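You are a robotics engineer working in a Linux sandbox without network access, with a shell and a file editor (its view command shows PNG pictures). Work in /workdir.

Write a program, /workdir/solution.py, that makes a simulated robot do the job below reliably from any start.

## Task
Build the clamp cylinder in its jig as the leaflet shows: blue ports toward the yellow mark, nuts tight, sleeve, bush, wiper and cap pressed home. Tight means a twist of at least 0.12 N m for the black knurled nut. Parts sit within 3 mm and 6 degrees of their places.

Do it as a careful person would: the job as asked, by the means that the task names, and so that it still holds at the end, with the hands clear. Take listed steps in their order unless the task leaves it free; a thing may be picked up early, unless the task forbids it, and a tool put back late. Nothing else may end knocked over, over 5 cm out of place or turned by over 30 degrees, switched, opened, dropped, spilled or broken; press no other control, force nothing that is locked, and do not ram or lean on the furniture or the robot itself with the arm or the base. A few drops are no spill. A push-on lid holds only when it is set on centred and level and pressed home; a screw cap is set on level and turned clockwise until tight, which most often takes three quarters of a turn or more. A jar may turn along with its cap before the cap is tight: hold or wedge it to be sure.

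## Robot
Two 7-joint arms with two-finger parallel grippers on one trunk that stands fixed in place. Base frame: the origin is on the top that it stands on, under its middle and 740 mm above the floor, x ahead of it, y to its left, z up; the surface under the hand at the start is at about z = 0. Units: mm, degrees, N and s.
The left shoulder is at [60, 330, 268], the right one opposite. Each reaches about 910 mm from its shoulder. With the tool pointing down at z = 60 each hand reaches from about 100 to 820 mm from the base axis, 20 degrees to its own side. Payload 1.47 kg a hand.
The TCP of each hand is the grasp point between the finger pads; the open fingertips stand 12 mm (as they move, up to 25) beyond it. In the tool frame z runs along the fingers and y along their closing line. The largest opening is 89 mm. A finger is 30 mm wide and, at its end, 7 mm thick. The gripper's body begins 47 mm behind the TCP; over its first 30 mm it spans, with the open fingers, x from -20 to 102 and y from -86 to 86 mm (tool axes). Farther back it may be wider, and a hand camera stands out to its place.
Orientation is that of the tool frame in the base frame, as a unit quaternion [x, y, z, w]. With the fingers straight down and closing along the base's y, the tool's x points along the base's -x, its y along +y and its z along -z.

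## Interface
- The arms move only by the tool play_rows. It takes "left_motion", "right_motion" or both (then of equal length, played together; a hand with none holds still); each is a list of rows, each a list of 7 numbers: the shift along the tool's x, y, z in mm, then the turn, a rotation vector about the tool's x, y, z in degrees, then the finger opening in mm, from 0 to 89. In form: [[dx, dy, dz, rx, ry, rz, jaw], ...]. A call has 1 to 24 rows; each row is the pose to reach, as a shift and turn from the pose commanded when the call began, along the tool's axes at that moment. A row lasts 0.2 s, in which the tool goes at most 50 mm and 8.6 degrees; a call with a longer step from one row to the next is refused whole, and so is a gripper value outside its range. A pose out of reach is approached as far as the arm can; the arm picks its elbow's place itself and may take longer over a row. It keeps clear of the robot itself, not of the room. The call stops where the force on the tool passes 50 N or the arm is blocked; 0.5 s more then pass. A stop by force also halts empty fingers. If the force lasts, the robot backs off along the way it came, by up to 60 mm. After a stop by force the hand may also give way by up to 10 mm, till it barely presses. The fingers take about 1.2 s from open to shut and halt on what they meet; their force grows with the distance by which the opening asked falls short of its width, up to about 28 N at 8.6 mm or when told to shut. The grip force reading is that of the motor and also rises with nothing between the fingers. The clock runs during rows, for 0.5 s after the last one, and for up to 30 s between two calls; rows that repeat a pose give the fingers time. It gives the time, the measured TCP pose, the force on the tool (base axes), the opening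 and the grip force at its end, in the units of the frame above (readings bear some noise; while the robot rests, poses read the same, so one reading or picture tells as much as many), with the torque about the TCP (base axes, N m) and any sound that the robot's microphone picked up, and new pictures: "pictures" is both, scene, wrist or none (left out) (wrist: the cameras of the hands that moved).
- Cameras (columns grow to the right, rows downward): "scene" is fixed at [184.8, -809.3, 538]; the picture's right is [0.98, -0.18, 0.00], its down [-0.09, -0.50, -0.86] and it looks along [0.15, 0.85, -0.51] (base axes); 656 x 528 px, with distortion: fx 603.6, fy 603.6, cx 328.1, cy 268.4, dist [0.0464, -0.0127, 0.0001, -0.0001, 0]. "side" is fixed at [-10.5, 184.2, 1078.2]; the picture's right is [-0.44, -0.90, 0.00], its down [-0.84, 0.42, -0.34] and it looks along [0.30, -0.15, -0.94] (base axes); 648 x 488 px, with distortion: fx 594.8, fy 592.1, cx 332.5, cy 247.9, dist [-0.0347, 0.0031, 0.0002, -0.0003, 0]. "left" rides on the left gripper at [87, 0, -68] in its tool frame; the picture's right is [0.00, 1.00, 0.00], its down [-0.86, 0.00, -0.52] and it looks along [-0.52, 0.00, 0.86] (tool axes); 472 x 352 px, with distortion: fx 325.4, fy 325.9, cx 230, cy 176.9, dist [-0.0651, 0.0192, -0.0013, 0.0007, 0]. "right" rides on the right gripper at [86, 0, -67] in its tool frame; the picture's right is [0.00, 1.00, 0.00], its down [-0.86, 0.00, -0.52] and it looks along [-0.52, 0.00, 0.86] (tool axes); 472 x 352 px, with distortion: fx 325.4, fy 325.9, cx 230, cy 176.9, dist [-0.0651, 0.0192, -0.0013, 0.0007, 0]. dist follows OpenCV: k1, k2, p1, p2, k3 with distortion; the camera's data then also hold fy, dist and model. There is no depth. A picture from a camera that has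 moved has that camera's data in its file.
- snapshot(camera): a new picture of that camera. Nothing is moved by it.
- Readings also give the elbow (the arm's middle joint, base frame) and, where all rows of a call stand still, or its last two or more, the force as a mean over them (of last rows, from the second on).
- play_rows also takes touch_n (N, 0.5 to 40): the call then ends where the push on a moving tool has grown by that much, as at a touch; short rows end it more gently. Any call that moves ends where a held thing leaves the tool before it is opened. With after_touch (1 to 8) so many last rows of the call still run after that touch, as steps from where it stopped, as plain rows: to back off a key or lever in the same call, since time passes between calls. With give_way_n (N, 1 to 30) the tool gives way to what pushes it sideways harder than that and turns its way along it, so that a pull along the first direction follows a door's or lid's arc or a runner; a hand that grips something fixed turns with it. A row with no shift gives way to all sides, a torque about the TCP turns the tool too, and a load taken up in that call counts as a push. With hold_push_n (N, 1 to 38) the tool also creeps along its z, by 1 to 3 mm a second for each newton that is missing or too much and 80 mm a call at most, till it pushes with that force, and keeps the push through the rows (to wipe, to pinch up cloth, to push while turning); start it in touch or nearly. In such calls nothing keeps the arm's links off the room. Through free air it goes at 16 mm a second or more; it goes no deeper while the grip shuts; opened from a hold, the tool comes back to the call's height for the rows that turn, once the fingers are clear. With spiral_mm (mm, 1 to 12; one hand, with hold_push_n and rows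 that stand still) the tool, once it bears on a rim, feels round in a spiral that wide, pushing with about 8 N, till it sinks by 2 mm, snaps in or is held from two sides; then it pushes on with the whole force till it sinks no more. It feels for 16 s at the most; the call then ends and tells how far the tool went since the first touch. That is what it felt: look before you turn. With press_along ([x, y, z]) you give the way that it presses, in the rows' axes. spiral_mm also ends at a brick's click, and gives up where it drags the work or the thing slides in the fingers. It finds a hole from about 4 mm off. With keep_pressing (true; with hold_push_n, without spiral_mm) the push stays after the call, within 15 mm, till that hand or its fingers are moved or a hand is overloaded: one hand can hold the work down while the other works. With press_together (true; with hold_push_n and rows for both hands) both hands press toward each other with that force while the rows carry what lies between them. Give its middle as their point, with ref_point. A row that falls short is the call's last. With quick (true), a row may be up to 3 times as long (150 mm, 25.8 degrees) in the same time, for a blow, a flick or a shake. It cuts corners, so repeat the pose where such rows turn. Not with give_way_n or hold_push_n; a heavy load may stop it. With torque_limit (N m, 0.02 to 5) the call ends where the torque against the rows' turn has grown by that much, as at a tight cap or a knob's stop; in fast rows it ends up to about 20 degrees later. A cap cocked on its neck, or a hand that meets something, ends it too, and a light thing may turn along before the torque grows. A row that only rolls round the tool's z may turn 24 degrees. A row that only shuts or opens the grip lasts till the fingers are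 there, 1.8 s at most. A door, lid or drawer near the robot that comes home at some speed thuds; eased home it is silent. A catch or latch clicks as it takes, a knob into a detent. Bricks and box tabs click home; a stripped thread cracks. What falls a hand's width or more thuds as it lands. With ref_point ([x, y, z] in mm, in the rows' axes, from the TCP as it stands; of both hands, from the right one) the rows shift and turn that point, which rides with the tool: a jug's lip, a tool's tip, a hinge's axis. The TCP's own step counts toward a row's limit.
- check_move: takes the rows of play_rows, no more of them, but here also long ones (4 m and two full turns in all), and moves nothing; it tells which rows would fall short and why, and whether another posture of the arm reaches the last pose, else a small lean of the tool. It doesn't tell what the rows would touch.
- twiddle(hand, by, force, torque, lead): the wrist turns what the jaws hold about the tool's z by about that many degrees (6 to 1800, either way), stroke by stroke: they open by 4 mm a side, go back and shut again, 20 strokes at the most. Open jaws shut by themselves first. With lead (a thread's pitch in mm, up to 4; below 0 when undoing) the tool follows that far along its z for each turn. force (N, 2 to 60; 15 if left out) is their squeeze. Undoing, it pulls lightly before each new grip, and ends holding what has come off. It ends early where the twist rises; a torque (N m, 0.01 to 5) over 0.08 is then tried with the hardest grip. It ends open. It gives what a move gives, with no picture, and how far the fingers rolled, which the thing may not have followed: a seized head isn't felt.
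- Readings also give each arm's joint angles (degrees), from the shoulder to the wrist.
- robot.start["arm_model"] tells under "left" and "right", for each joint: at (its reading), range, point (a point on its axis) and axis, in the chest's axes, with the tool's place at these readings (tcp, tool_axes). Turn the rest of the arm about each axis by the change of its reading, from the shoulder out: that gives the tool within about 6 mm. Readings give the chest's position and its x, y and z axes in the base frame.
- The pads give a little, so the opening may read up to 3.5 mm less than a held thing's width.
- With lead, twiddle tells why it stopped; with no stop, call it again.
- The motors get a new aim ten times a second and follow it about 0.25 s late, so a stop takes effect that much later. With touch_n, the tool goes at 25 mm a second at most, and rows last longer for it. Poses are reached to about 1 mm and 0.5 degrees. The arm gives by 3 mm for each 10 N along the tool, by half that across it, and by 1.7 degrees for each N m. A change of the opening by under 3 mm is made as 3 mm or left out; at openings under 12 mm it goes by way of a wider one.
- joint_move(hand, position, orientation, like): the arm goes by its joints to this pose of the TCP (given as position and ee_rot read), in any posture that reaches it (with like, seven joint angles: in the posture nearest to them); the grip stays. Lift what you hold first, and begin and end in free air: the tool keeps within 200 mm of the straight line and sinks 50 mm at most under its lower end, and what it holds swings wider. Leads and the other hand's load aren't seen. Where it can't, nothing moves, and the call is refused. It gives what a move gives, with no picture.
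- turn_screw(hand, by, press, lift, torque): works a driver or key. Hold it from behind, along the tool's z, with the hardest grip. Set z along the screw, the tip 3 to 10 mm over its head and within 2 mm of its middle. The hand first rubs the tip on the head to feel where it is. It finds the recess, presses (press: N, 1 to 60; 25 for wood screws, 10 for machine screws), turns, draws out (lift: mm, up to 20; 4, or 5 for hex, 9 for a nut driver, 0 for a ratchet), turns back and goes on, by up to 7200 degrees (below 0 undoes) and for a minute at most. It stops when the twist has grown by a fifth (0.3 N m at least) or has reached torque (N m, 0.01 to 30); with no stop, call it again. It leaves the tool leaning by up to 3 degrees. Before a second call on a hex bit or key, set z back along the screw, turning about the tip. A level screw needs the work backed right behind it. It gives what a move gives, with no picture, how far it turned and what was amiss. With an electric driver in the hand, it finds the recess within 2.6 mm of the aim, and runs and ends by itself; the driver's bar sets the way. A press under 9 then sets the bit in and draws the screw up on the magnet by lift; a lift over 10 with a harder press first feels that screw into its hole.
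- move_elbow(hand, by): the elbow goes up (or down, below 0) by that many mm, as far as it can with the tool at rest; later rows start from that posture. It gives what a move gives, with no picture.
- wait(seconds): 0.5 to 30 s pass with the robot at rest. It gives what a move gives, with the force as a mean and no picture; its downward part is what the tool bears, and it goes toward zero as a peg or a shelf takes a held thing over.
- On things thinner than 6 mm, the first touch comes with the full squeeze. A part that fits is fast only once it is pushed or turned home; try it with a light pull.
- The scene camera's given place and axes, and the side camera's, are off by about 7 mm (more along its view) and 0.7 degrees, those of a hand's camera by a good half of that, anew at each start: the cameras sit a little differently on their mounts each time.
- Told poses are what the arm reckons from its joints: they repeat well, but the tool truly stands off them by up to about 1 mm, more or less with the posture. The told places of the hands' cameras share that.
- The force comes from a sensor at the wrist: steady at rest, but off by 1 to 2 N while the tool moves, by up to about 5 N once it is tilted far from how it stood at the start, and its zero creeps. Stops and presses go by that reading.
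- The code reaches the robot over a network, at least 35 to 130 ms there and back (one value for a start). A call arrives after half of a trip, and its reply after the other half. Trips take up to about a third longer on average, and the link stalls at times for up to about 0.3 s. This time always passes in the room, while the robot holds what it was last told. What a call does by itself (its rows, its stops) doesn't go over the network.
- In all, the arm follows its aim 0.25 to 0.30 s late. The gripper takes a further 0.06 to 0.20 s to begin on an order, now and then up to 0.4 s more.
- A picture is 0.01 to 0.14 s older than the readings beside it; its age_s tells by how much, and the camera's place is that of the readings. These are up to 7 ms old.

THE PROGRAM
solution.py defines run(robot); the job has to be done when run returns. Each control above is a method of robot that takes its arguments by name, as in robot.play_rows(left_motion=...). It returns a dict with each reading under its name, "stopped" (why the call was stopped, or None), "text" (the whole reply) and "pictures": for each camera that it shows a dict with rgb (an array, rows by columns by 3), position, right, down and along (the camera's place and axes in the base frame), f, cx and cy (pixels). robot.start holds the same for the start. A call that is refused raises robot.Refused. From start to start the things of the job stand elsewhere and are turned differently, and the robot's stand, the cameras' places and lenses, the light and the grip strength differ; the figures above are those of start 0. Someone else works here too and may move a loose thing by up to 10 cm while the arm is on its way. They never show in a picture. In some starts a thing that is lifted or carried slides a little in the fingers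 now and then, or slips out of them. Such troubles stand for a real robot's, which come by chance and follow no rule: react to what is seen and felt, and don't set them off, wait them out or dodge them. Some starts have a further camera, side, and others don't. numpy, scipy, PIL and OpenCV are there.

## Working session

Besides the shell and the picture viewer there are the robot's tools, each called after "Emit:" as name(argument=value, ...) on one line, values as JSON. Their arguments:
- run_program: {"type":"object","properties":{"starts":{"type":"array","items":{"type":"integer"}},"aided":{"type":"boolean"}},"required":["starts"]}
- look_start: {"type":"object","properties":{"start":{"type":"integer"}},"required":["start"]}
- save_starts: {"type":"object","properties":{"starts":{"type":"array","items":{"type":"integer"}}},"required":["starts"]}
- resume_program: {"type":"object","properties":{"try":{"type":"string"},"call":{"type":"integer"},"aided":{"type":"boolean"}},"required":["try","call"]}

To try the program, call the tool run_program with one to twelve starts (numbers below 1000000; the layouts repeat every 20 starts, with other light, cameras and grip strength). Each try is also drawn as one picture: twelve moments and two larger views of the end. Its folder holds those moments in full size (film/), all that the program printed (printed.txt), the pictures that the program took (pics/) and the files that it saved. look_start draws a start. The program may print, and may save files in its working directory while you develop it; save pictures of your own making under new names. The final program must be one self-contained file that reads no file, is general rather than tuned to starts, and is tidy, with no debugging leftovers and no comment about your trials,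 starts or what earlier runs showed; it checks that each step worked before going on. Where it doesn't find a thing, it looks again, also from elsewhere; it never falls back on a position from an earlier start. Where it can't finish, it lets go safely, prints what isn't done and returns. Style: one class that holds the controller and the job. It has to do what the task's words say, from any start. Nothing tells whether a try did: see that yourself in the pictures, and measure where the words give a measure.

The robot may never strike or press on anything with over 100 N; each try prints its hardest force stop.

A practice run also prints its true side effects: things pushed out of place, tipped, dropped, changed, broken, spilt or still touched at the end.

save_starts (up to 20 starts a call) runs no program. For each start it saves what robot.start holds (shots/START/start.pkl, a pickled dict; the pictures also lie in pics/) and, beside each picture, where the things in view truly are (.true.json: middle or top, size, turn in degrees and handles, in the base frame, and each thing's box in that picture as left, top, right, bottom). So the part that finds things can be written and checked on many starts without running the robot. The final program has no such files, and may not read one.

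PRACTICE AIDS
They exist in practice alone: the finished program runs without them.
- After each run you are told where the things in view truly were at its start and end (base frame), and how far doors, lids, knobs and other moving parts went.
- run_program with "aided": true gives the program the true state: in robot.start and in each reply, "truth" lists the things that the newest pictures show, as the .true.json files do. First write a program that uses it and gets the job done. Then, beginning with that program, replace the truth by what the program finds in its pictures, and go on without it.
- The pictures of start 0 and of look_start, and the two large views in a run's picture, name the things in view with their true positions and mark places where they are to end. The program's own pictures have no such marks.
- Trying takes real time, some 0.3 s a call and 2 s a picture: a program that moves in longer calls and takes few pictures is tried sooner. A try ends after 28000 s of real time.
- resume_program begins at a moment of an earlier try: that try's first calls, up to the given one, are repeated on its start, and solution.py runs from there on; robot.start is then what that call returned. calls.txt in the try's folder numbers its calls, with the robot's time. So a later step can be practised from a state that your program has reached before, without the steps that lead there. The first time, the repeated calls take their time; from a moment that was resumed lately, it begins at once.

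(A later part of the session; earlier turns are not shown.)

```bash
cd /workdir && cat src/45_parts.py
```

```text
# ---------------------------------------------------------------- what the things look like
#
# A kind of thing has its origin in its middle and its z along its axis, upward as it is built in.
#   solids:  upright prisms (x, y, half width, rounding, low, high) that hold it
#   upright: (convex corners, contrast) of the outlines that it shows while it stands upright
#   tipped:  the same for any other way to lie
#   pattern: (colour, height, area, weight) layers that it shows from above, for each way to lie

def annulus(inner, outer):
    return lambda x, y: (np.hypot(x, y) >= inner) & (np.hypot(x, y) <= outer)


def border(half_x, half_y, inner, outer, x0=0.0):
    """The band between two distances from a rectangle's edge; negative ones lie inside it."""
    def area(x, y):
        out = np.maximum(np.abs(x - x0) - half_x, np.abs(y) - half_y)
        return (out >= inner) & (out <= outer)
    return area


def at_tie_rods(x, y):
    return np.hypot(np.abs(x) - 22, np.abs(y) - 22) < 3


def square(z, half=29.0, chamfer=3.0):
    return np.vstack([box((-half, half), (chamfer - half, half - chamfer), [z]),
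                      box((chamfer - half, half - chamfer), (-half, half), [z])])


def make_kind(height, solids, upright, tipped, patterns, count=1, period=0, on_bar=False):
    def centred(shapes):
        return [(corners - UP * height / 2, contrast) for corners, contrast in shapes]
    return Record(height=height, radius=max(half + rounding for _, _, half, rounding, _, _ in solids),
                  solids=solids, upright=centred(upright), tipped=centred(tipped), patterns=patterns,
                  count=count, period=period, on_bar=on_bar)


def ring_kind(colour, contrast, radius, bore, profile, count=1):
    height = profile[-1][1]
    pattern = [(colour, height + 6, annulus(bore + 0.5, radius - 0.5), 1),
               (colour, height + 6, annulus(radius + 3, radius + 7), -1),
               (colour, height + 6, annulus(0, max(bore - 3, 2)), -0.4)]
    body = [(turned(*profile), contrast)]
    return make_kind(height, [(0, 0, 0, radius, 0, height)], body, body, {"upright": pattern}, count, on_bar=True)


def plug_kind(colour, contrast, profile, bore, count=1):
    radius, height = max(r for r, _ in profile), profile[-1][1]
    pattern = [(colour, 0.7 * height, annulus(bore, radius), 1),
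               (colour, 0.7 * height, annulus(radius + 6, radius + 10), -1)]
    body, hole = [(turned(*profile), contrast)], [(circle(bore, height), DARKER)] if bore else []
    return make_kind(height, [(0, 0, 0, radius, 0, height)], body + hole, body, {"either": pattern}, count)


TIE_RODS = np.array([[22.0, 22, 0], [-22, -22, 0], [22, -22, 0], [-22, 22, 0]])
PARTS = {
    "end cover": make_kind(
        117, [(0, 0, 26, 3, 0, 20), (0, 0, 0, 20, 20, 29)] + [(x, y, 0, 3, 20, 117) for x, y, _ in TIE_RODS],
        [(square(20), GREYER), (circle(20, 28), None), (circle(8.7, 28), DARKER)]
        + [(circle(2.2, 117, 12) + at, GREYER) for at in TIE_RODS], [],
        {"upright": [("grey", 20, border(29, 29, -8, -2), 0.5), ("grey", 28, annulus(10, 19), 0.5),
                     ("grey", 20, border(29, 29, 4, 10), -0.8), ("shadow", 27, at_tie_rods, -0.5)]}, period=90),
    "rod cover": make_kind(
        27, [(0, 0, 26, 3, 0, 27)],
        [(square(27), GREYER), (circle(9.2, 27), DARKER)]
        + [(circle(3.7, 27, 16) + at, DARKER) for at in TIE_RODS], [],
        {"upright": [("grey", 27, border(29, 29, -16, -2), 0.8), ("grey", 27, border(29, 29, 4, 10), -0.8),
                     ("shadow", 27, at_tie_rods, 0.4)]}, period=90),
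    "barrel": make_kind(
        56, [(0, 0, 0, 23.5, 0, 56)], [(circle(23.5, 56), GREYER), (circle(20.8, 56), DARKER)], [],
        {"upright": [("grey", 56, annulus(20.5, 23.5), 1.2), ("grey", 56, annulus(27, 31), -0.6),
                     ("grey", 56, annulus(0, 17), -0.6)]}),
    "blue seal": ring_kind("blue", (-0.7, 0, 0.7), 19.5, 10.5, [(19, 0), (19.4, 3), (19, 6)]),
    "white ring": ring_kind("white", (0, 0.3, 0.7), 19.5, 10.5, [(19.4, 6)]),
    "gasket": ring_kind("dark", DARKER, 26, 20.5, [(25.8, 0), (26, 2), (25.8, 4)], count=2),
    "piston plate": ring_kind("dark", DARKER, 19, 6.5, [(18.6, 0), (18.6, 6)]),
    "wiper": ring_kind("green", (-0.6, 1, -0.4), 11.5, 6, [(9, 0), (11.4, 4.5), (11.4, 6.5), (10, 8)]),
    "piston rod": make_kind(
        127, [(0, 0, 0, 19.5, 12, 17), (0, 0, 0, 10, 0, 29), (0, 0, 0, 6, 29, 127)],
        [(circle(18.8, 17), GREYER), (circle(4.2, 127), GREYER)],
        [(turned((19, 13), (19, 17)), None), (turned((5, 116), (5, 126), (4, 127)), None),
         (turned((6, 35), (6, 113)), None)],
        {"upright": [("grey", 17, annulus(12, 18.5), 0.7), ("grey", 127, annulus(0, 4), 0.5),
                     ("grey", 17, annulus(23, 28), -0.7), ("grey", 127, annulus(11, 16), -0.3)],
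         "lying": [("grey", 17, border(50, 3, -9, 0, 10), 0.8), ("grey", 17, border(3, 14, -9, 0, -47), 0.4),
                   ("grey", 17, border(56, 6, 4, 10, 7), -0.8)]}),
    "bush": plug_kind("bronze", (0.8, -0.8, -0.2), [(9, 0), (13, 12), (13, 23)], 6.5),
    "cap": plug_kind("red", (0.5, -1, 0.3), [(7.8, 0), (7.8, 17), (6.8, 18)], 0),
    "sleeve": plug_kind("brass", (0.1, 0.2, -1), [(9.7, 0), (10.1, 1), (10.1, 13), (9.7, 14)], 6.8),
    "nut": plug_kind("dark", DARKER, [(7.2, 0), (7.8, 0.7), (7.8, 19.3), (7.2, 20)], 0, count=4),
}

# The trays: half sizes, the socket (x, y, radius), and the bars and pegs (x, y, half x, half y, top).
BAR_TOP = 26.0
TRAYS = (((85, 135), (42.5, 95, 8.5),
          [(x, y, 6, half, BAR_TOP) for x, y, half in
           ((-42.5, 95, 22), (-42.5, 5, 28), (42.5, 5, 28), (-42.5, -87, 22), (42.5, -87, 22))]),
         ((105, 65), (-25, 30, 10),
          [(25, 30, 6, 15, BAR_TOP)] + [(x, -30, 2.5, 2.5, 30) for x in (-75, -25, 25, 75)]))
LEAFLET = np.vstack([box((-6, 150), (-228, 228), [0]), box((115, 150), (-228, 228), [280])])


# ---------------------------------------------------------------- solids

def prism(middle, yaw, half_x, half_y, rounding, low, high):
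    """An upright solid over a rounded rectangle, as a row of numbers."""
    return [middle[0], middle[1], yaw, half_x, half_y, rounding, low, high]


def solids_of(part):
    """The prisms that hold a part as it lies."""
    kind, found = PARTS[part.name], []
    for x, y, half, rounding, low, high in kind.solids:
        ends = part.position + (np.array([[x, y, low], [x, y, high]]) - UP * kind.height / 2) @ part.axes.T
        if abs(part.axes[2, 2]) > 0.8:
            found.append(prism(ends.mean(0), bearing(part.axes[:, 0]), half, half, rounding, *sorted(ends[:, 2])))
        else:
            found.append(prism(ends.mean(0), bearing(part.axes[:, 2]), apart(*ends) / 2, half + rounding, 0,
                               ends[:, 2].min() - rounding, ends[:, 2].max() + rounding))
    return found


def distances(points, solids):
    """How far each point lies outside each prism as seen from above; negative within."""
    x, y, yaw, half_x, half_y, rounding = np.array(solids, np.float32).reshape(-1, 8).T[:6]
    cos, sin = np.cos(np.radians(yaw)), np.sin(np.radians(yaw))
    dx, dy = points[..., :1].astype(np.float32) - x, points[..., 1:2].astype(np.float32) - y
    out_x, out_y = np.abs(dx * cos + dy * sin) - half_x, np.abs(dy * cos - dx * sin) - half_y
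    return (np.hypot(np.maximum(out_x, 0), np.maximum(out_y, 0)) + np.minimum(np.maximum(out_x, out_y), 0)
            - rounding)


def ground_under(points, floors):
    return np.max((distances(points, floors) < 0) * np.array(floors)[:, 7], axis=-1)


def hide(views, corners):
    """Marks what a convex body covers in the views as of no further use."""
    for view in views:
        if np.any((corners - view.origin) @ view.axes[2] > 20):
            cv2.fillConvexPoly(view.blocked, cv2.convexHull(project(view, corners).round().astype(np.int32)), 255)


def hide_solids(views, solids, margin=2.0):
    for x, y, yaw, half_x, half_y, rounding, low, high in solids:
        corners = box((-half_x, half_x), (-half_y, half_y), (low, high)) @ turn_z(yaw).T + [x, y, 0]
        hide(views, (corners[:, None] + circle(rounding + margin, 0, 16)).reshape(-1, 3))


def copies(views):
    """The same views, with masks of their own."""
    return [Record(**{**vars(view), "blocked": view.blocked.copy()}) for view in views]


# ---------------------------------------------------------------- finding things

class Plan:
    """Several views laid over one another, as seen from above at some height over the ground."""

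    def __init__(self, views, low, high, cell, floors=None):
        self.views, self.cell = views, cell
        self.size = 4 * np.ceil((np.array(high) - low) / (4 * cell)).astype(int)
        self.points = box(*(start + cell * np.arange(n) for start, n in zip(low, self.size)), [0])
        self.points = self.points.reshape(*self.size, 3)
        self.shades, self.layers = {}, {}
        if floors:
            self.points[..., 2] = ground_under(self.points, floors)

    def layer(self, colour, z):
        """How much of a colour each cell shows at that height; 0 where no view covers it."""
        if (colour, z) not in self.layers:
            coarse = cv2.resize(self.points, None, fx=0.25, fy=0.25) + UP * z
            total = np.zeros((*self.size, 2), np.float32)
            for k, view in enumerate(self.views):
                pixels = project(view, coarse)
                rows, columns = np.nonzero(in_picture(view, pixels, 0))
                if len(rows) == 0:
                    continue
                if (colour, k) not in self.shades:
                    self.shades[colour, k] = likeness(cv2.GaussianBlur(view.image, (3, 3), 0.6), colour)
                cells = np.s_[rows.min():rows.max() + 1, columns.min():columns.max() + 1]
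                weight = (unit(view.origin - coarse[cells])[..., 2] ** 3 * 300 / (view.origin[2] - z)) ** 2
                pixels, weight = (cv2.resize(a.astype(np.float32), None, fx=4, fy=4) for a in (pixels[cells], weight))
                free = (view.blocked == 0).astype(np.float32)
                seen = cv2.remap(cv2.merge([self.shades[colour, k] * free, free]), pixels, None, cv2.INTER_LINEAR)
                total[tuple(slice(4 * c.start, 4 * c.stop) for c in cells)] += seen * weight[..., None]
            self.layers[colour, z] = total[..., 0] / np.maximum(total[..., 1], 1e-3)
        return self.layers[colour, z]

    def scores(self, pattern, yaw, reach):
        """How well a pattern, which spreads that far, fits at each cell."""
        steps = self.cell * np.arange(-math.ceil(reach / self.cell), math.ceil(reach / self.cell) + 1)
        fine = (steps[:, None] + self.cell * np.array([-0.25, 0.25])).ravel()
        along = heading(yaw)
        x, y = along[0] * fine[:, None] + along[1] * fine, along[0] * fine - along[1] * fine[:, None]
        kernels = {}
        for colour, z, area, weight in pattern:
            kernel = area(x, y).reshape(len(steps), 2, len(steps), 2).mean((1, 3), np.float32)
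            kernels[colour, z] = kernels.get((colour, z), 0) + kernel * weight / kernel.sum()
        return sum(cv2.filter2D(self.layer(*key), -1, kernel, borderType=cv2.BORDER_CONSTANT)
                   for key, kernel in kernels.items())

    def peaks(self, pattern, yaws, reach, count, least):
        """(score, point on the ground, yaw) of the places that fit a pattern best."""
        best, best_yaw = np.zeros((2, *self.size), np.float32)
        for yaw in yaws:
            scores = self.scores(pattern, yaw, reach)
            best_yaw[scores > best] = yaw
            best = np.maximum(best, scores)
        found = []
        while len(found) < count and best.max() > least:
            row, column = np.unravel_index(best.argmax(), best.shape)
            found.append((best[row, column], self.points[row, column], float(best_yaw[row, column])))
            cv2.circle(best, (int(column), int(row)), round(0.6 * reach / self.cell), 0, -1)
        return found


def best_views(views, point, count=3):
    """The nearest views in which the point shows."""
    def shows(view):
        pixels = project(view, point + circle(8, 0, 6))
        return np.mean(in_picture(view, pixels, 6) & (sample(view.blocked, pixels) == 0)) > 0.6
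    return sorted(filter(shows, views), key=lambda view: np.linalg.norm(view.origin - point))[:count]


def find_furniture(views, jig):
    """The fixed things: floors to lie on, solids to keep off, spots that look like parts, the leaflet."""
    plan = Plan(views, (-100, -900), (1000, 900), 7.0)
    floors = [prism((0, 0), 0, 5000, 5000, 0, 0, 0),
              prism(jig.middle - 7.5 * heading(jig.yaw), jig.yaw, 67.5, 70, 0, 0, JIG_TOP)]
    screws = box((-45, 45), (-55, 55), [0]) @ turn_z(jig.yaw).T + jig.middle
    spots = [prism(screw, 0, 0, 0, 5.5, JIG_TOP, JIG_TOP + 6) for screw in screws]
    solids = spots + [prism(jig.middle + turn_z(jig.yaw + 90 * quarter) @ [34.8, side, 0], jig.yaw + 90 * quarter,
                            5.2, 6.6, 0, JIG_TOP, 22) for quarter in range(4) for side in (-18.1, 18.1)]
    for (half_x, half_y), (x, y, radius), stands in TRAYS:
        pattern = [("grey", TRAY_TOP, border(half_x, half_y, -22, -2), 1),
                   ("grey", TRAY_TOP, border(half_x, half_y, 4, 22), -1)]
        for _, middle, yaw in plan.peaks(pattern, range(0, 180, 5), math.hypot(half_x, half_y) + 30, 1, 0.65):
            edge = [(box((-half_x, half_x), (-half_y, half_y), [TRAY_TOP]), GREYER)]
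            tray = fit(views, edge, middle, turn_z(yaw), (5, 5, 0, 0, 0, 3), (9, 4, 2))
            socket = [(circle(radius, TRAY_TOP) + [x, y, 0], DARKER)]
            axes = max((tray.axes, turn_z(180) @ tray.axes), key=lambda axes: fit(
                views, socket, tray.position, axes, (1, 1, 0, 0, 0, 0), (3,)).match)
            floors.append(prism(tray.position, bearing(axes[:, 0]), half_x, half_y, 0, 0, TRAY_TOP))
            spots.append(prism(tray.position + axes @ [x, y, 0], 0, 0, 0, radius, TRAY_TOP, TRAY_TOP))
            solids += [prism(tray.position + axes @ [*stand[:2], 0], bearing(axes[:, 0]), *stand[2:4], 0,
                             TRAY_TOP, stand[4]) for stand in stands]
    pattern = [("wood", 0, border(8, 205, -99, 0, -14), 0.4), ("grey", 0, border(10, 205, -99, 0, 14), 0.6),
               ("wood", 0, border(10, 205, -99, 0, 14), -0.6),
               ("wood", 0, lambda x, y: (np.abs(x - 14) < 10) & (np.abs(np.abs(y) - 240) < 25), 0.2)]
    leaflets = []
    for _, foot, yaw in plan.peaks(pattern, jig.yaw + np.arange(-45, 46, 3), 270, 1, 0.6):
        leaflets.append(LEAFLET @ turn_z(yaw).T + foot)
        solids += [prism(foot + (front + 137) / 2 * heading(yaw), yaw, (137 - front) / 2, 216, 0, 0, 2 * front + 44)
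                   for front in range(-6, 120, 15)]
    label = prism(jig.middle - 59.5 * heading(jig.yaw), jig.yaw, 11, 35, 0, JIG_TOP, JIG_TOP)
    return Record(floors=floors, solids=solids, spots=spots, leaflets=leaflets, label=label)


def lying(yaw, dip=0.0):
    """The axes of a part that lies with its top toward yaw, that much below the level."""
    return turn_z(yaw) @ Rotation.from_euler("y", 90 + dip, degrees=True).as_matrix()


def fit_part(views, name, position, axes, spread, reaches=(5, 3, 2)):
    kind = PARTS[name]
    found = fit(views, kind.upright if axes[2, 2] > 0.8 else kind.tipped, position, axes, spread, reaches)
    found.name = name
    return found


def settle(views, name, way, foot, yaw):
    """The part that best explains a peak of its pattern, from the ways in which it can lie there."""
    kind = PARTS[name]
    if kind.on_bar and foot[2] == TRAY_TOP:
        foot = at_height(foot, BAR_TOP)
    upright = (foot + UP * kind.height / 2, turn_z(yaw), (3, 3, 4, 0, 0, 6 * bool(kind.period)))
    if way == "upright":
        guesses = [upright]
    elif way == "lying":
        guesses = [(foot + UP * 13, lying(yaw, 7), (5, 5, 1, 1, 1, 5))]
    else:
        guesses = [upright] + [(foot + UP * kind.radius, lying(turn), (3, 3, 4, 4, 4, 25))
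                               for turn in range(0, 360 if name == "bush" else 180, 45)]
    near = best_views(views, at_height(foot, foot[2] + min(kind.height, 20)))
    fits = [fit_part(near, name, *guess) for guess in guesses if near]
    return max(fits, key=lambda f: f.match + 0.05 * (f.tilt < 1), default=None)


def find_parts(views, wanted, furniture, known, low=(-60, -900), high=(950, 900)):
    """Looks for so many parts of each name, leaving out what the known solids cover."""
    views = copies(views)
    hide_solids(views, furniture.spots + known)
    for leaflet in furniture.leaflets:
        hide(views, leaflet)
    plan = Plan(views, low, high, 2.0, furniture.floors)
    parts, missing = [], dict(wanted)
    # The holes of the other parts look like nuts, so the nuts come last.
    for names in ([name for name in wanted if name != "nut"], [name for name in wanted if name == "nut"]):
        candidates = []
        for name in filter(wanted.get, names):
            kind = PARTS[name]
            for way, pattern in kind.patterns.items():
                yaws = range(0, 360 if way == "lying" else kind.period or 1, 6)
                reach = 76 if way == "lying" else 1.4 * kind.radius + 12
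                for score, foot, yaw in plan.peaks(pattern, yaws, reach, wanted[name] + 2, 0.3):
                    part = settle(views, name, way, foot, yaw)
                    if part:
                        on_label = name == "sleeve" and distances(foot, [furniture.label])[0] < 3
                        part.quality = part.match + 0.5 * score - 0.27 * on_label
                        candidates.append(part)
        for part in sorted(candidates, key=lambda part: -part.quality):
            taken = [solid for other in parts for solid in solids_of(other)]
            if part.quality > 0.7 and missing[part.name] and np.all(distances(part.position, taken) > 2):
                parts.append(part)
                missing[part.name] -= 1
                hide_solids(views, solids_of(part))
        plan.layers.clear()
    return parts


def refit(views, part, floors):
    """A known part's pose from close views. One that lies flat keeps to its ground."""
    kind, up = PARTS[part.name], part.axes[2, 2]
    position, axes = part.position, part.axes
    ground = float(ground_under(position, floors))
    if abs(up) > 0.8:
        ground = BAR_TOP if kind.on_bar and position[2] - kind.height / 2 > (TRAY_TOP + BAR_TOP) / 2 else ground
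        flat, turns = ground + kind.height / 2, (0, 0, 5 * bool(kind.period))
        axes = Rotation.align_vectors(np.sign(up) * UP, axes[:, 2])[0].as_matrix() @ axes
    else:
        flat, turns = ground + (13 if part.name == "piston rod" else kind.radius), (3, 3, 10)
    is_flat = abs(position[2] - flat) < 4
    found = fit_part(views, part.name, at_height(position, flat) if is_flat else position, axes,
                     (3, 3, 0.7 if is_flat else 3, *turns), (8, 4, 2))
    return found


def marked_face(part, axes):
    """The middle and normal of the face with a cover's port, or with the cap's opening, given its axes."""
    kind = PARTS[part.name]
    if kind.period:
        height = 10 if part.name == "end cover" else 18
        return part.position + axes @ [kind.radius, 0, height - kind.height / 2], axes[:, 0]
    return part.position - axes[:, 2] * kind.height / 2, -axes[:, 2]


def shows_mark(views, part, axes):
    """Whether the part has its port or opening where these axes put it; None if no view shows that face."""
    middle, normal = marked_face(part, axes)
    if part.name == "cap":
        colours = face_colours(views, middle, normal, 2.5, 0.55)
        side = face_colours(views, part.position + UP * 6, UP, 4, 0.3) if abs(normal[2]) < 0.8 else colours
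        if colours is None or side is None:
            return None
        return bool(np.median(colours[:, 0]) < min(85, 0.6 * np.median(side[:, 0]) if side is not colours else 85))
    colours = face_colours(views, middle, normal, 5, 0.25)
    if colours is None:
        return None
    red, blue, _ = tones(colours)
    return bool(np.percentile(blue - red, 80) > -0.17)


def face_colours(views, middle, normal, radius, least):
    """The colours round a face's middle in the view that shows it largest, in pixels a mm, if one does."""
    across = unit(np.cross(normal, UP if abs(normal[2]) < 0.8 else heading(0)))
    steps = np.linspace(-radius, radius, 5)
    points = middle + box(steps, steps, [0]) @ np.array([across, np.cross(normal, across), normal])
    colours = None
    for view in views:
        pixels, ray = project(view, points), view.origin - middle
        size = view.focal[0] * (ray @ normal) / (ray @ ray)
        if size > least and np.all(in_picture(view, pixels) & (sample(view.blocked, pixels) == 0)):
            least, colours = size, sample(view.image, pixels)
    return colours
```

```bash
cd /workdir && cat src/50_planning.py src/60_class.py
```

```text
# ---------------------------------------------------------------- planning grips
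#
# The hand always comes down and goes up vertically, so only its lowest pose has to be clear.

ROOMY = 6.0  # more clearance than this is of no further use
TIGHT = 1.5  # the least clearance to work with

# How each part is held: the height of the pads' middle on it, its width there,
# how far the fingertips may reach beyond, and the opening that is asked for.
GRIPS = {
    "end cover": (95, 68, 14, 58),
    "gasket": (2, 52, 7.5, 36),
    "piston rod": (97, 12, 12, 0),
    "blue seal": (3, 39, 5.5, 31),
    "white ring": (3, 39, 5.5, 30),
    "piston plate": (3, 38, 5.5, 29),
    "sleeve": (7, 20, 5, 11),
    "barrel": (51, 47, 5, 38),
    "rod cover": (19, 58, 6.5, 49),
    "nut": (10, 16, 6.5, 7),
    "bush": (18, 26, 4, 17),
    "wiper": (5, 23, 3.5, 14),
    "cap": (10, 16, 5, 7),
}


def shell(xs, ys, zs, gap):
    """Points on the faces of a box."""
    steps = [np.linspace(low, high, math.ceil(abs(high - low) / gap) + 1) for low, high in (xs, ys, zs)]
    points = box(*steps)
    return points[np.any((points == points.min(0)) | (points == points.max(0)), axis=1)]


GRIPPER_BODY = np.vstack([shell((-24, 32), (-56, 56), (-75, -45), 9), shell((-36, 36), (-56, 56), (-150, -75), 12),
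                          shell((-61, -36), (-40, 40), (-126, -79), 12), shell((36, 70), (-19, 19), (-120, -76), 9),
                          shell((70, 115), (-19, 19), (-115, -63), 9),
                          *(circle(50, z, 20) for z in range(-165, -290, -20))])


def gripper_points(opening):
    """Points on the outside of the hand, in the tool frame."""
    pad, tip = opening / 2, finger_reach(opening)
    knuckle = 55 + 34 * opening / OPEN
    finger = [shell((-15, 15), (pad, pad + 8.2), (tip - 24, tip), 5),
              shell((-15, 15), (pad + 1.8, pad + 8.2), (tip - 60, tip - 24), 6),
              shell((-9, 9), (pad + 8.2, pad + 14.3), (tip - 36, tip - 12), 6.2)]
    for share in np.linspace(0, 1, 7):
        outer = pad + 16 + share * (knuckle - pad - 16)
        finger.append(box(np.linspace(-17, 17, 5), np.linspace(pad + 8, outer, 4), [(tip - 36) * (1 - share) - 48 * share]))
    finger = np.vstack(finger + [shell((-17, 17), (50, knuckle), (-90, -48), 11)])
    return np.vstack([finger, finger * [1, -1, 1], GRIPPER_BODY])


def clearance(points, positions, frames, solids, most=ROOMY):
    """How far the points stay off the solids in each pose; a gap above a solid counts threefold."""
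    result = np.full(len(positions), most, np.float32)
    cloud = points.astype(np.float32) @ frames.transpose(0, 2, 1).astype(np.float32)
    cloud = (cloud + positions[:, None].astype(np.float32)).reshape(-1, 3)
    owner = np.repeat(np.arange(len(positions)), len(points))
    near = distances(positions, solids).min(0) < np.linalg.norm(points, axis=1).max() + most
    for solid in sorted(np.array(solids)[near].tolist(), key=lambda solid: -solid[7]):
        low = cloud[:, 2] < solid[7] + most / 3
        if not low.all():
            cloud, owner = cloud[low], owner[low]
        gaps = np.maximum(distances(cloud, [solid])[:, 0], 3 * (cloud[:, 2] - solid[7]))
        np.minimum.at(result, owner[gaps < most], gaps[gaps < most])
    return result


def crowding(gaps):
    """The cost of working with so little clearance."""
    return np.where(gaps < TIGHT, np.inf, ((ROOMY - gaps) / 3) ** 2)


def closing_lines(part, spare):
    """(camera yaw, width) of the ways to close on a part; with `spare`, also those by its ends."""
    width, kind = GRIPS[part.name][1], PARTS[part.name]
    if abs(part.axes[2, 2]) < 0.8:
        along = bearing(part.axes[:, 2])
        ends = [(along + turn, kind.height) for turn in (90, 270) if spare and kind.height < 30]
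        return [(along, width), (along + 180, width)] + ends
    first = bearing(part.axes[:, 0]) + 45 * (part.name == "end cover")
    return [(first + turn, width) for turn in range(0, 360, kind.period or 15)]


def grip_point(part):
    return part.position + part.axes[:, 2] * (GRIPS[part.name][0] - PARTS[part.name].height / 2)


def grasp_pose(part, grasp):
    """The tool's pose that takes the part, as it lies, with that grasp."""
    axes = tool_axes(grasp.yaw, grasp.lean)
    return grip_point(part) - axes @ [grasp.aside, 0, finger_reach(grasp.closed) - grasp.depth], axes


def list_grasps(part, floors, solids, spare=False):
    """All ways to take a part that keep the hand clear of the solids, the best first."""
    point, (_, _, deepest, squeeze) = grip_point(part), GRIPS[part.name]
    room = point[2] - min(ground_under(point, floors), point[2] - 5) - 2
    grasps = []
    for yaw, width in closing_lines(part, spare):
        closed = squeeze if part.name == "gasket" else width
        for lean, aside in itertools.product((0, 15, -15, 30, -30, -40, 50), (0, 6, -6, 10, -10)):
            rise, fall = math.sin(math.radians(lean)), math.cos(math.radians(lean))
            most = min(deepest, (room - 15 * abs(rise) - aside * rise) / fall)
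            for depth in {most, min(most, 3.5)}:
                if depth >= 2.5:
                    cost = abs(lean) / 30 + (aside / 9) ** 2 + (deepest - depth) / deepest
                    grasps += [Record(yaw=yaw, lean=lean, aside=aside, depth=depth, width=width, closed=closed,
                                      opening=width + 2 * gap, cost=cost) for gap in (6, 3)]
    for grasp in grasps:
        grasp.position, grasp.axes = grasp_pose(part, grasp)
    for opening, closed in {(grasp.opening, grasp.closed) for grasp in grasps}:
        group = [grasp for grasp in grasps if (grasp.opening, grasp.closed) == (opening, closed)]
        poses = np.array([g.position for g in group]), np.array([g.axes for g in group])
        gaps = np.minimum(clearance(gripper_points(opening), *poses, solids + solids_of(part)),
                          clearance(gripper_points(closed)[:-len(GRIPPER_BODY)], *poses, solids))
        for grasp, cost in zip(group, crowding(gaps)):
            grasp.cost += cost
    return sorted((grasp for grasp in grasps if np.isfinite(grasp.cost)), key=lambda grasp: grasp.cost)


def held_as(part, position, axes, width):
    """A part as the tool at that pose holds it: in the tool frame."""
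    return Record(name=part.name, position=axes.T @ (part.position - position), axes=axes.T @ part.axes,
                  width=width, either_end=part.either_end)


def frames_for(held, direction, yaws):
    """Tool frames that point the held part's axis upward (1), downward (-1) or level (0).

    The closing line stays level, across each of the yaws.
    """
    axis = held.axes[:, 2]
    if abs(axis[1]) > 0.7:
        leans = [] if direction else [0, 15, -15]
    else:
        upright = math.degrees(math.atan2(axis[0], -axis[2]))
        leans = [wrap(upright + turn) for turn in {1: [0], -1: [180], 0: [90, -90]}[direction]]
    return [tool_axes(yaw, lean) for lean in leans if abs(lean) < 105 for yaw in yaws]


def squared(axes, held, seat):
    """The tool axes nearest to the given ones that hold the part square to its seat."""
    if PARTS[held.name].period:
        return seat.axes @ held.axes.T
    return Rotation.align_vectors(UP, axes @ held.axes[:, 2])[0].as_matrix() @ axes


def list_releases(held, frames, middle, solids, drops):
    """Ways to let go of the held part over a place, each as low as the hand stays clear, the best first."""
    if not frames:
        return []
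    frames = np.array(frames)
    positions = middle - frames @ held.position
    opening = max(held.width, GRIPS[held.name][1]) + 7
    points = np.vstack([gripper_points(opening), gripper_points(held.width)[:-len(GRIPPER_BODY)]])
    costs = np.array([crowding(clearance(points, positions + UP * drop, frames, solids)) + drop / 6 for drop in drops])
    releases = [Record(position=position + UP * drops[k], axes=axes, drop=drops[k], cost=cost[k], opening=opening)
                for position, axes, cost, k in zip(positions, frames, costs.T, costs.argmin(0))]
    return sorted((release for release in releases if np.isfinite(release.cost)), key=lambda r: r.cost)


def reach_costs(arm, stations, solids):
    """How hard it is for an arm to work at each station and a little above it, and its postures there."""
    positions, frames = np.array([s.position for s in stations]), np.array([s.axes for s in stations])
    angles, costs, joints = inverse_kinematics(arm, positions, frames)
    costs = np.maximum(costs, inverse_kinematics(arm, positions + UP * 70, frames, angles)[1])
    links = np.concatenate([joints[:, 3:-1] + share * np.diff(joints[:, 3:], axis=1) for share in (0, 0.3, 0.6)], 1)
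    gaps = np.maximum(distances(links, solids), links[..., 2:] - np.array(solids)[:, 7]).min((1, 2))
    wrist_out = np.linalg.norm((positions - 150 * frames[:, :, 2] - arm.point[0])[:, :2], axis=1)
    stretch = np.linalg.norm(joints[:, 5] - joints[:, 1], axis=1)
    costs += np.maximum(230 - wrist_out, 0) / 15 + np.maximum(stretch - 580, 0) / 40
    return np.where((gaps < 62) | (wrist_out < 170), np.inf, costs), angles


# ---------------------------------------------------------------- the leaflet's steps

def make_step(name, foot, entry, fall=0, slack=4.5, pressed=False):
    """A part's foot comes to rest at `foot` and first meets the work at `entry`.

    It may slide down the last `fall` mm by itself, where the hand can't follow.
    """
    return Record(name=name, foot=foot, entry=entry, drops=tuple(range(0, fall + 1, 2)), slack=slack, pressed=pressed)


NUT_CAUGHT = 128.0  # the middle of a nut that rests on the start of its thread
STEPS = [
    make_step("end cover", 10, 22),
    make_step("gasket", 30, 127, 50),
    make_step("piston rod", 27, 127),
    make_step("blue seal", 44, 154, 56),
    make_step("white ring", 50, 154, 56),
    make_step("piston plate", 56, 154, 56),
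    make_step("sleeve", 62.5, 154, 56, pressed=True),
    make_step("barrel", 34, 154, 16),
    make_step("gasket", 90, 154, 16),
    make_step("rod cover", 85, 154),
    *[Record(**{**vars(make_step("nut", 112, 127, slack=8)), "drops": (2,)})] * 4,
    make_step("bush", 100, 154, 30, pressed=True),
    make_step("wiper", 123, 154, 16, pressed=True),
    make_step("cap", 141, 154, 4, slack=6, pressed=True),
]

# Where to try next when a part is held up: toward the camera, and along the closing line.
FEELS = ((1.3, 0), (-1.3, 0), (0, 1.2), (0, -1.2), (2.6, 0), (-2.6, 0), (1.4, 1.4), (-1.4, -1.4), (1.4, -1.4),
         (-1.4, 1.4), (0, 2.4), (0, -2.4), (3.8, 0), (-3.8, 0))


class Unfinished(Exception):
    """A step that could not be done."""


class CylinderBuilder:
    """The controller of both arms, and the job."""

    def __init__(self, robot):
        self.robot = robot
        self.state = dict(robot.start)
        self.arms = {hand: self.arm_model(hand) for hand in HANDS}
        self.aim = {hand: self.pose(hand) for hand in HANDS}
        self.jaw = dict.fromkeys(HANDS, OPEN)
        self.parked = set()
        self.mount = {hand: np.zeros(6) for hand in HANDS}
        self.balance = {}
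        self.jig = None
        self.jig_by = {}  # the jig's middle as each hand's camera sees it
        self.views = []  # the latest pictures of the bench
        self.furniture = Record(floors=[], solids=[], spots=[], leaflets=[])
        self.bare = np.zeros((0, 3))  # points at which the bench was seen to be bare
        self.loose, self.built, self.held = [], [], None
        self.snaps = 0

    def arm_model(self, hand):
        model = self.robot.start["arm_model"][hand]
        return Record(at=np.array(model["at"]), range=np.array(model["range"]),
                      point=np.array(model["point"]), axis=np.array([unit(a) for a in model["axis"]]),
                      tcp=np.array(model["tcp"]), tool=np.array(model["tool_axes"]).T,
                      chest=np.array(self.robot.start["chest position"]))

    # ------------------------------------------------------------ readings

    def call(self, control, **arguments):
        reply = getattr(self.robot, control)(**arguments)
        self.state.update(reply)
        self.snaps += "snap" in str(reply.get("heard", ""))
        return reply

    def pose(self, hand):
        return (np.array(self.state[f"{hand}_position"], float),
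                Rotation.from_quat(self.state[f"{hand}_ee_rot"]).as_matrix())

    def force(self, hand):
        return np.array(self.state[f"{hand}_force"], float)

    def opening(self, hand):
        return self.state[f"{hand}_grip_width"]

    # ------------------------------------------------------------ motion

    def play(self, hand, poses, **options):
        """Takes the tool through the poses; tells whether it got to the last one."""
        for first in range(0, len(poses), 24):
            batch = poses[first:first + 24]
            origin, axes = self.aim[hand]
            rows = [[*(axes.T @ (p - origin)).tolist(),
                     *Rotation.from_matrix(axes.T @ r).as_rotvec(degrees=True).tolist(), self.jaw[hand]]
                    for p, r in batch]
            reply = self.call("play_rows", **{f"{hand}_motion": rows}, **options)
            position, reached = self.pose(hand)
            miss = Rotation.from_matrix(reached.T @ batch[-1][1]).magnitude()
            slack = 6 + np.linalg.norm(self.force(hand))
            if reply["stopped"] or np.linalg.norm(position - batch[-1][0]) > slack or miss > 0.07:
                self.aim[hand] = (position, batch[-1][1] if miss < 0.015 else reached)
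                return False
            self.aim[hand] = batch[-1]
        return True

    def move(self, hand, position=None, axes=None, step=40.0, **options):
        """A straight move, `step` mm to the row."""
        start, start_axes = self.aim[hand]
        shift = np.zeros(3) if position is None else np.asarray(position, float) - start
        turn = np.zeros(3) if axes is None else Rotation.from_matrix(start_axes.T @ axes).as_rotvec()
        count = max(1, math.ceil(np.linalg.norm(shift) / step), math.ceil(np.linalg.norm(turn) / 0.14))
        shares = np.arange(1, count + 1) / count
        return self.play(hand, [(start + s * shift, start_axes @ Rotation.from_rotvec(s * turn).as_matrix())
                                for s in shares], **options)

    def shift(self, hand, by, **options):
        return self.move(hand, self.aim[hand][0] + by, **options)

    def feel(self, hand, position, limit=4.0, step=4.0):
        """A slow move that ends at a touch; tells whether the way was free."""
        rest = self.force(hand)
        for _ in range(6):
            if self.move(hand, position, step=step, touch_n=limit):
                return np.linalg.norm(self.force(hand) - rest) < limit + 1
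            if not self.state["stopped"]:
                break
            self.shift(hand, min(1.0, np.linalg.norm(position - self.aim[hand][0]))
                       * unit(position - self.aim[hand][0]))
            if np.linalg.norm(self.force(hand) - rest) > min(0.5 * limit, 2.0):
                break
        return False

    def grip(self, hand, opening):
        self.jaw[hand] = float(np.clip(opening, 0, OPEN))
        self.move(hand)

    def posture(self, hand):
        return np.array(self.state[f"{hand}_joint angles"], float)

    def carried(self, hand):
        """Points on the hand and on what it holds, in the tool frame."""
        points = gripper_points(self.jaw[hand])
        if self.held and self.held.hand == hand:
            kind = PARTS[self.held.name]
            hull = cylinder(1.4 * kind.radius, -kind.height / 2, kind.height / 2, 12)
            points = np.vstack([points, hull @ self.held.axes.T + self.held.position])
        return points

    def high_over(self, hand, position, axes, posture):
        """A place over the given one from which the arm can swing across everything, and its posture."""
        tallest = max([130] + [solid[7] for part in self.loose + self.built for solid in solids_of(part)])
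        height = max(position[2], tallest + 55 - (self.carried(hand) @ axes[2]).min())
        inward = heading(bearing(self.arms[hand].point[0] - position))
        tops = np.array([at_height(position, height) + pull * inward for pull in (0, 30, 60, 100, 150, -60)])
        angles, costs, _ = inverse_kinematics(self.arms[hand], tops, np.array([axes] * len(tops)), [posture] * len(tops))
        first = np.argmax(np.isfinite(costs))
        return tops[first], angles[first]

    def rise(self, hand):
        position, axes = self.aim[hand]
        top, _ = self.high_over(hand, position, axes, self.posture(hand))
        if apart(top, position) > 1:
            self.move(hand, at_height(position, min(top[2], position[2] + 80)))
        if top[2] > position[2] + 1:
            self.move(hand, top)

    def joint_move(self, hand, position, axes, posture):
        try:
            self.call("joint_move", hand=hand, position=np.asarray(position, float).tolist(),
                      orientation=Rotation.from_matrix(axes).as_quat().tolist(), like=posture.tolist())
        except self.robot.Refused:
            return False
        arrived = np.linalg.norm(self.pose(hand)[0] - position) < 5
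        self.aim[hand] = (np.asarray(position, float), axes) if arrived else self.pose(hand)
        return arrived

    def swing(self, hand, position, axes, posture, detours=2):
        """A move by the joints high over the bench, by a detour where the direct way is not open."""
        arm = self.arms[hand]
        path = np.linspace(self.posture(hand), posture, 17)
        _, _, places, frames = forward_kinematics(arm, path)
        gaps = clearance(self.carried(hand), places, frames, self.obstacles(), 30)
        if gaps.min() >= min(gaps[0], gaps[-1], 25) - 2 and self.joint_move(hand, position, axes, posture):
            return True
        if detours == 0:
            return False
        out = places[8] - at_height(arm.point[0], places[8, 2])
        via = at_height(arm.point[0], max(places[8, 2], 360)) + unit(out) * np.clip(np.linalg.norm(out), 300, 440)
        angles, costs, _ = inverse_kinematics(arm, via[None], frames[8:9], path[8:9])
        via, angles = (via, angles[0]) if np.isfinite(costs[0]) else (places[8], path[8])
        return (self.swing(hand, via, frames[8], angles, detours - 1)
                and self.swing(hand, position, axes, posture, detours - 1))

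    def come_down(self, hand, position, axes, posture):
        """Brings the tool to a pose from above; tells whether it got there."""
        other = HANDS[1 - HANDS.index(hand)]
        if other not in self.parked:
            self.park(other)
        self.parked.discard(hand)
        self.rise(hand)
        top, posture = self.high_over(hand, position, axes, posture)
        if not self.swing(hand, top, axes, posture):
            return False
        return np.linalg.norm(top - position) < 1 or self.move(hand, position)

    def park(self, hand):
        """Takes a hand out of the way, high up at its own side."""
        self.rise(hand)
        arm = self.arms[hand]
        side = np.sign(arm.point[0, 1])
        for azimuth in (50, 30, 70, 10):
            position = at_height(arm.point[0], 330) + 320 * heading(side * azimuth)
            axes = tool_axes(side * (azimuth + 60))
            if self.swing(hand, position, axes, inverse_kinematics(arm, position[None], axes[None])[0][0]):
                break
        self.parked.add(hand)

    # ------------------------------------------------------------ looking

    def view_of(self, picture, camera):
        """A picture, colour-balanced and with its camera's true place."""
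        view = make_view(picture, camera)
        colour = bench_colour(view)
        if colour is not None:
            tint = self.balance.get(camera, WOOD / colour)
            self.balance[camera] = (tint * WOOD.sum() / (tint @ colour)).astype(np.float32)
        view.image *= self.balance.get(camera, 1.0)
        if camera in HANDS:
            view.tool, view.opening = self.pose(camera), self.opening(camera)
            view.told_origin = view.tool[0] + view.tool[1] @ CAMERA_PLACE
            remount(view, self.mount[camera])
        view.blocked = finger_mask(view)
        return view

    def look(self, camera):
        return self.view_of(self.robot.snapshot(camera=camera)["pictures"][camera], camera)

    def look_at(self, point, distance, hands=HANDS, leans=(31, 15, 0, -15), yaws=None):
        """A picture of the point from about that far, by whichever hand and turn suits best."""
        options = []
        for hand in hands:
            turns = [(yaw, lean) for yaw in (range(0, 360, 15) if yaws is None else yaws) for lean in leans]
            frames = np.array([tool_axes(*turn) for turn in turns])
            positions = point - frames @ (CAMERA_PLACE + distance * CAMERA_AIM)
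            angles, costs, _ = inverse_kinematics(self.arms[hand], positions, frames)
            costs += np.abs(angles - self.posture(hand)).max(1) / 300 + 0.3 * (hand in self.parked)
            costs[clearance(gripper_points(OPEN), positions, frames, self.obstacles(), 30) < 25] = np.inf
            costs += [abs(lean - leans[0]) / 40 for _, lean in turns]
            options += [(cost, hand, *rest) for cost, *rest in zip(costs, positions, frames, angles)
                        if np.isfinite(cost)]
        for _, hand, position, axes, posture in sorted(options, key=lambda o: o[0])[:12]:
            if self.come_down(hand, position, axes, posture):
                if self.jaw[hand] < OPEN:
                    self.grip(hand, OPEN)
                return self.look(hand)
        return None

    def find_jig(self):
        """The jig's rough place, from the pictures of the start or else by searching the bench."""
        sightings = [spot_jig(self.view_of(picture, camera))
                     for camera, picture in self.robot.start["pictures"].items()]
        places = [(380, 100), (380, -150), (380, 350), (600, 0), (380, -400), (200, 0)]
        while True:
            score, middle, yaw = max(sightings, key=lambda s: s[0])
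            if score > 0.6:
                view = self.look_at(at_height(middle, JIG_TOP), 380)
                score, middle, yaw = spot_jig(view) if view else (0, None, None)
                if score > 0.7:
                    self.jig = Record(middle=middle, yaw=yaw)
                    return view
            if not places:
                raise Unfinished("the jig was not found")
            view = self.look_at(at_height(places.pop(0), 0), 430)
            sightings = [spot_jig(view) if view else (0, None, None)]

    def on_jig(self, x, y, z=0.0):
        """A point given in the jig's own axes; the yellow mark lies toward its -x."""
        return self.jig.middle + turn_z(self.jig.yaw) @ [x, y, z]

    def survey(self):
        """Pictures of the whole bench round the jig, and closer ones of the jig by each hand."""
        views = [self.find_jig()]
        spots = [self.on_jig(x, y) for x in (-140, 110) for y in (-340, -115, 115, 340)]
        for hand in sorted(HANDS, key=lambda h: h in self.parked):
            shoulder, other = (self.arms[h].point[0] for h in (hand, HANDS[1 - HANDS.index(hand)]))
            base_yaw = bearing(self.jig.middle - shoulder) + np.sign(shoulder[1]) * 95
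            for turn, lean, distance in ((-45, 0, 290), (0, 31, 280), (45, 10, 290)):
                views.append(self.look_at(self.on_jig(-10, 0, JIG_TOP), distance, [hand], (lean, lean - 10),
                                          base_yaw + turn + np.array([0, 10, -10])))
            own = [spot for spot in spots if apart(spot, shoulder) <= apart(spot, other)]
            for spot in sorted(own, key=lambda s: abs(s[1] - self.jig.middle[1])):
                views.append(self.look_at(spot, 420, [hand]) or self.look_at(spot, 520))
        views = [view for view in views if view]
        found = [calibrate([view for view in views if view.camera == hand], self.jig) for hand in HANDS]
        self.mount = {hand: mount for hand, (mount, _, _) in zip(HANDS, found)}
        self.jig_by = {hand: middle for hand, (_, middle, _) in zip(HANDS, found)}
        self.jig = Record(middle=(found[0][1] + found[1][1]) / 2, yaw=(found[0][2] + found[1][2]) / 2)
        return views
```

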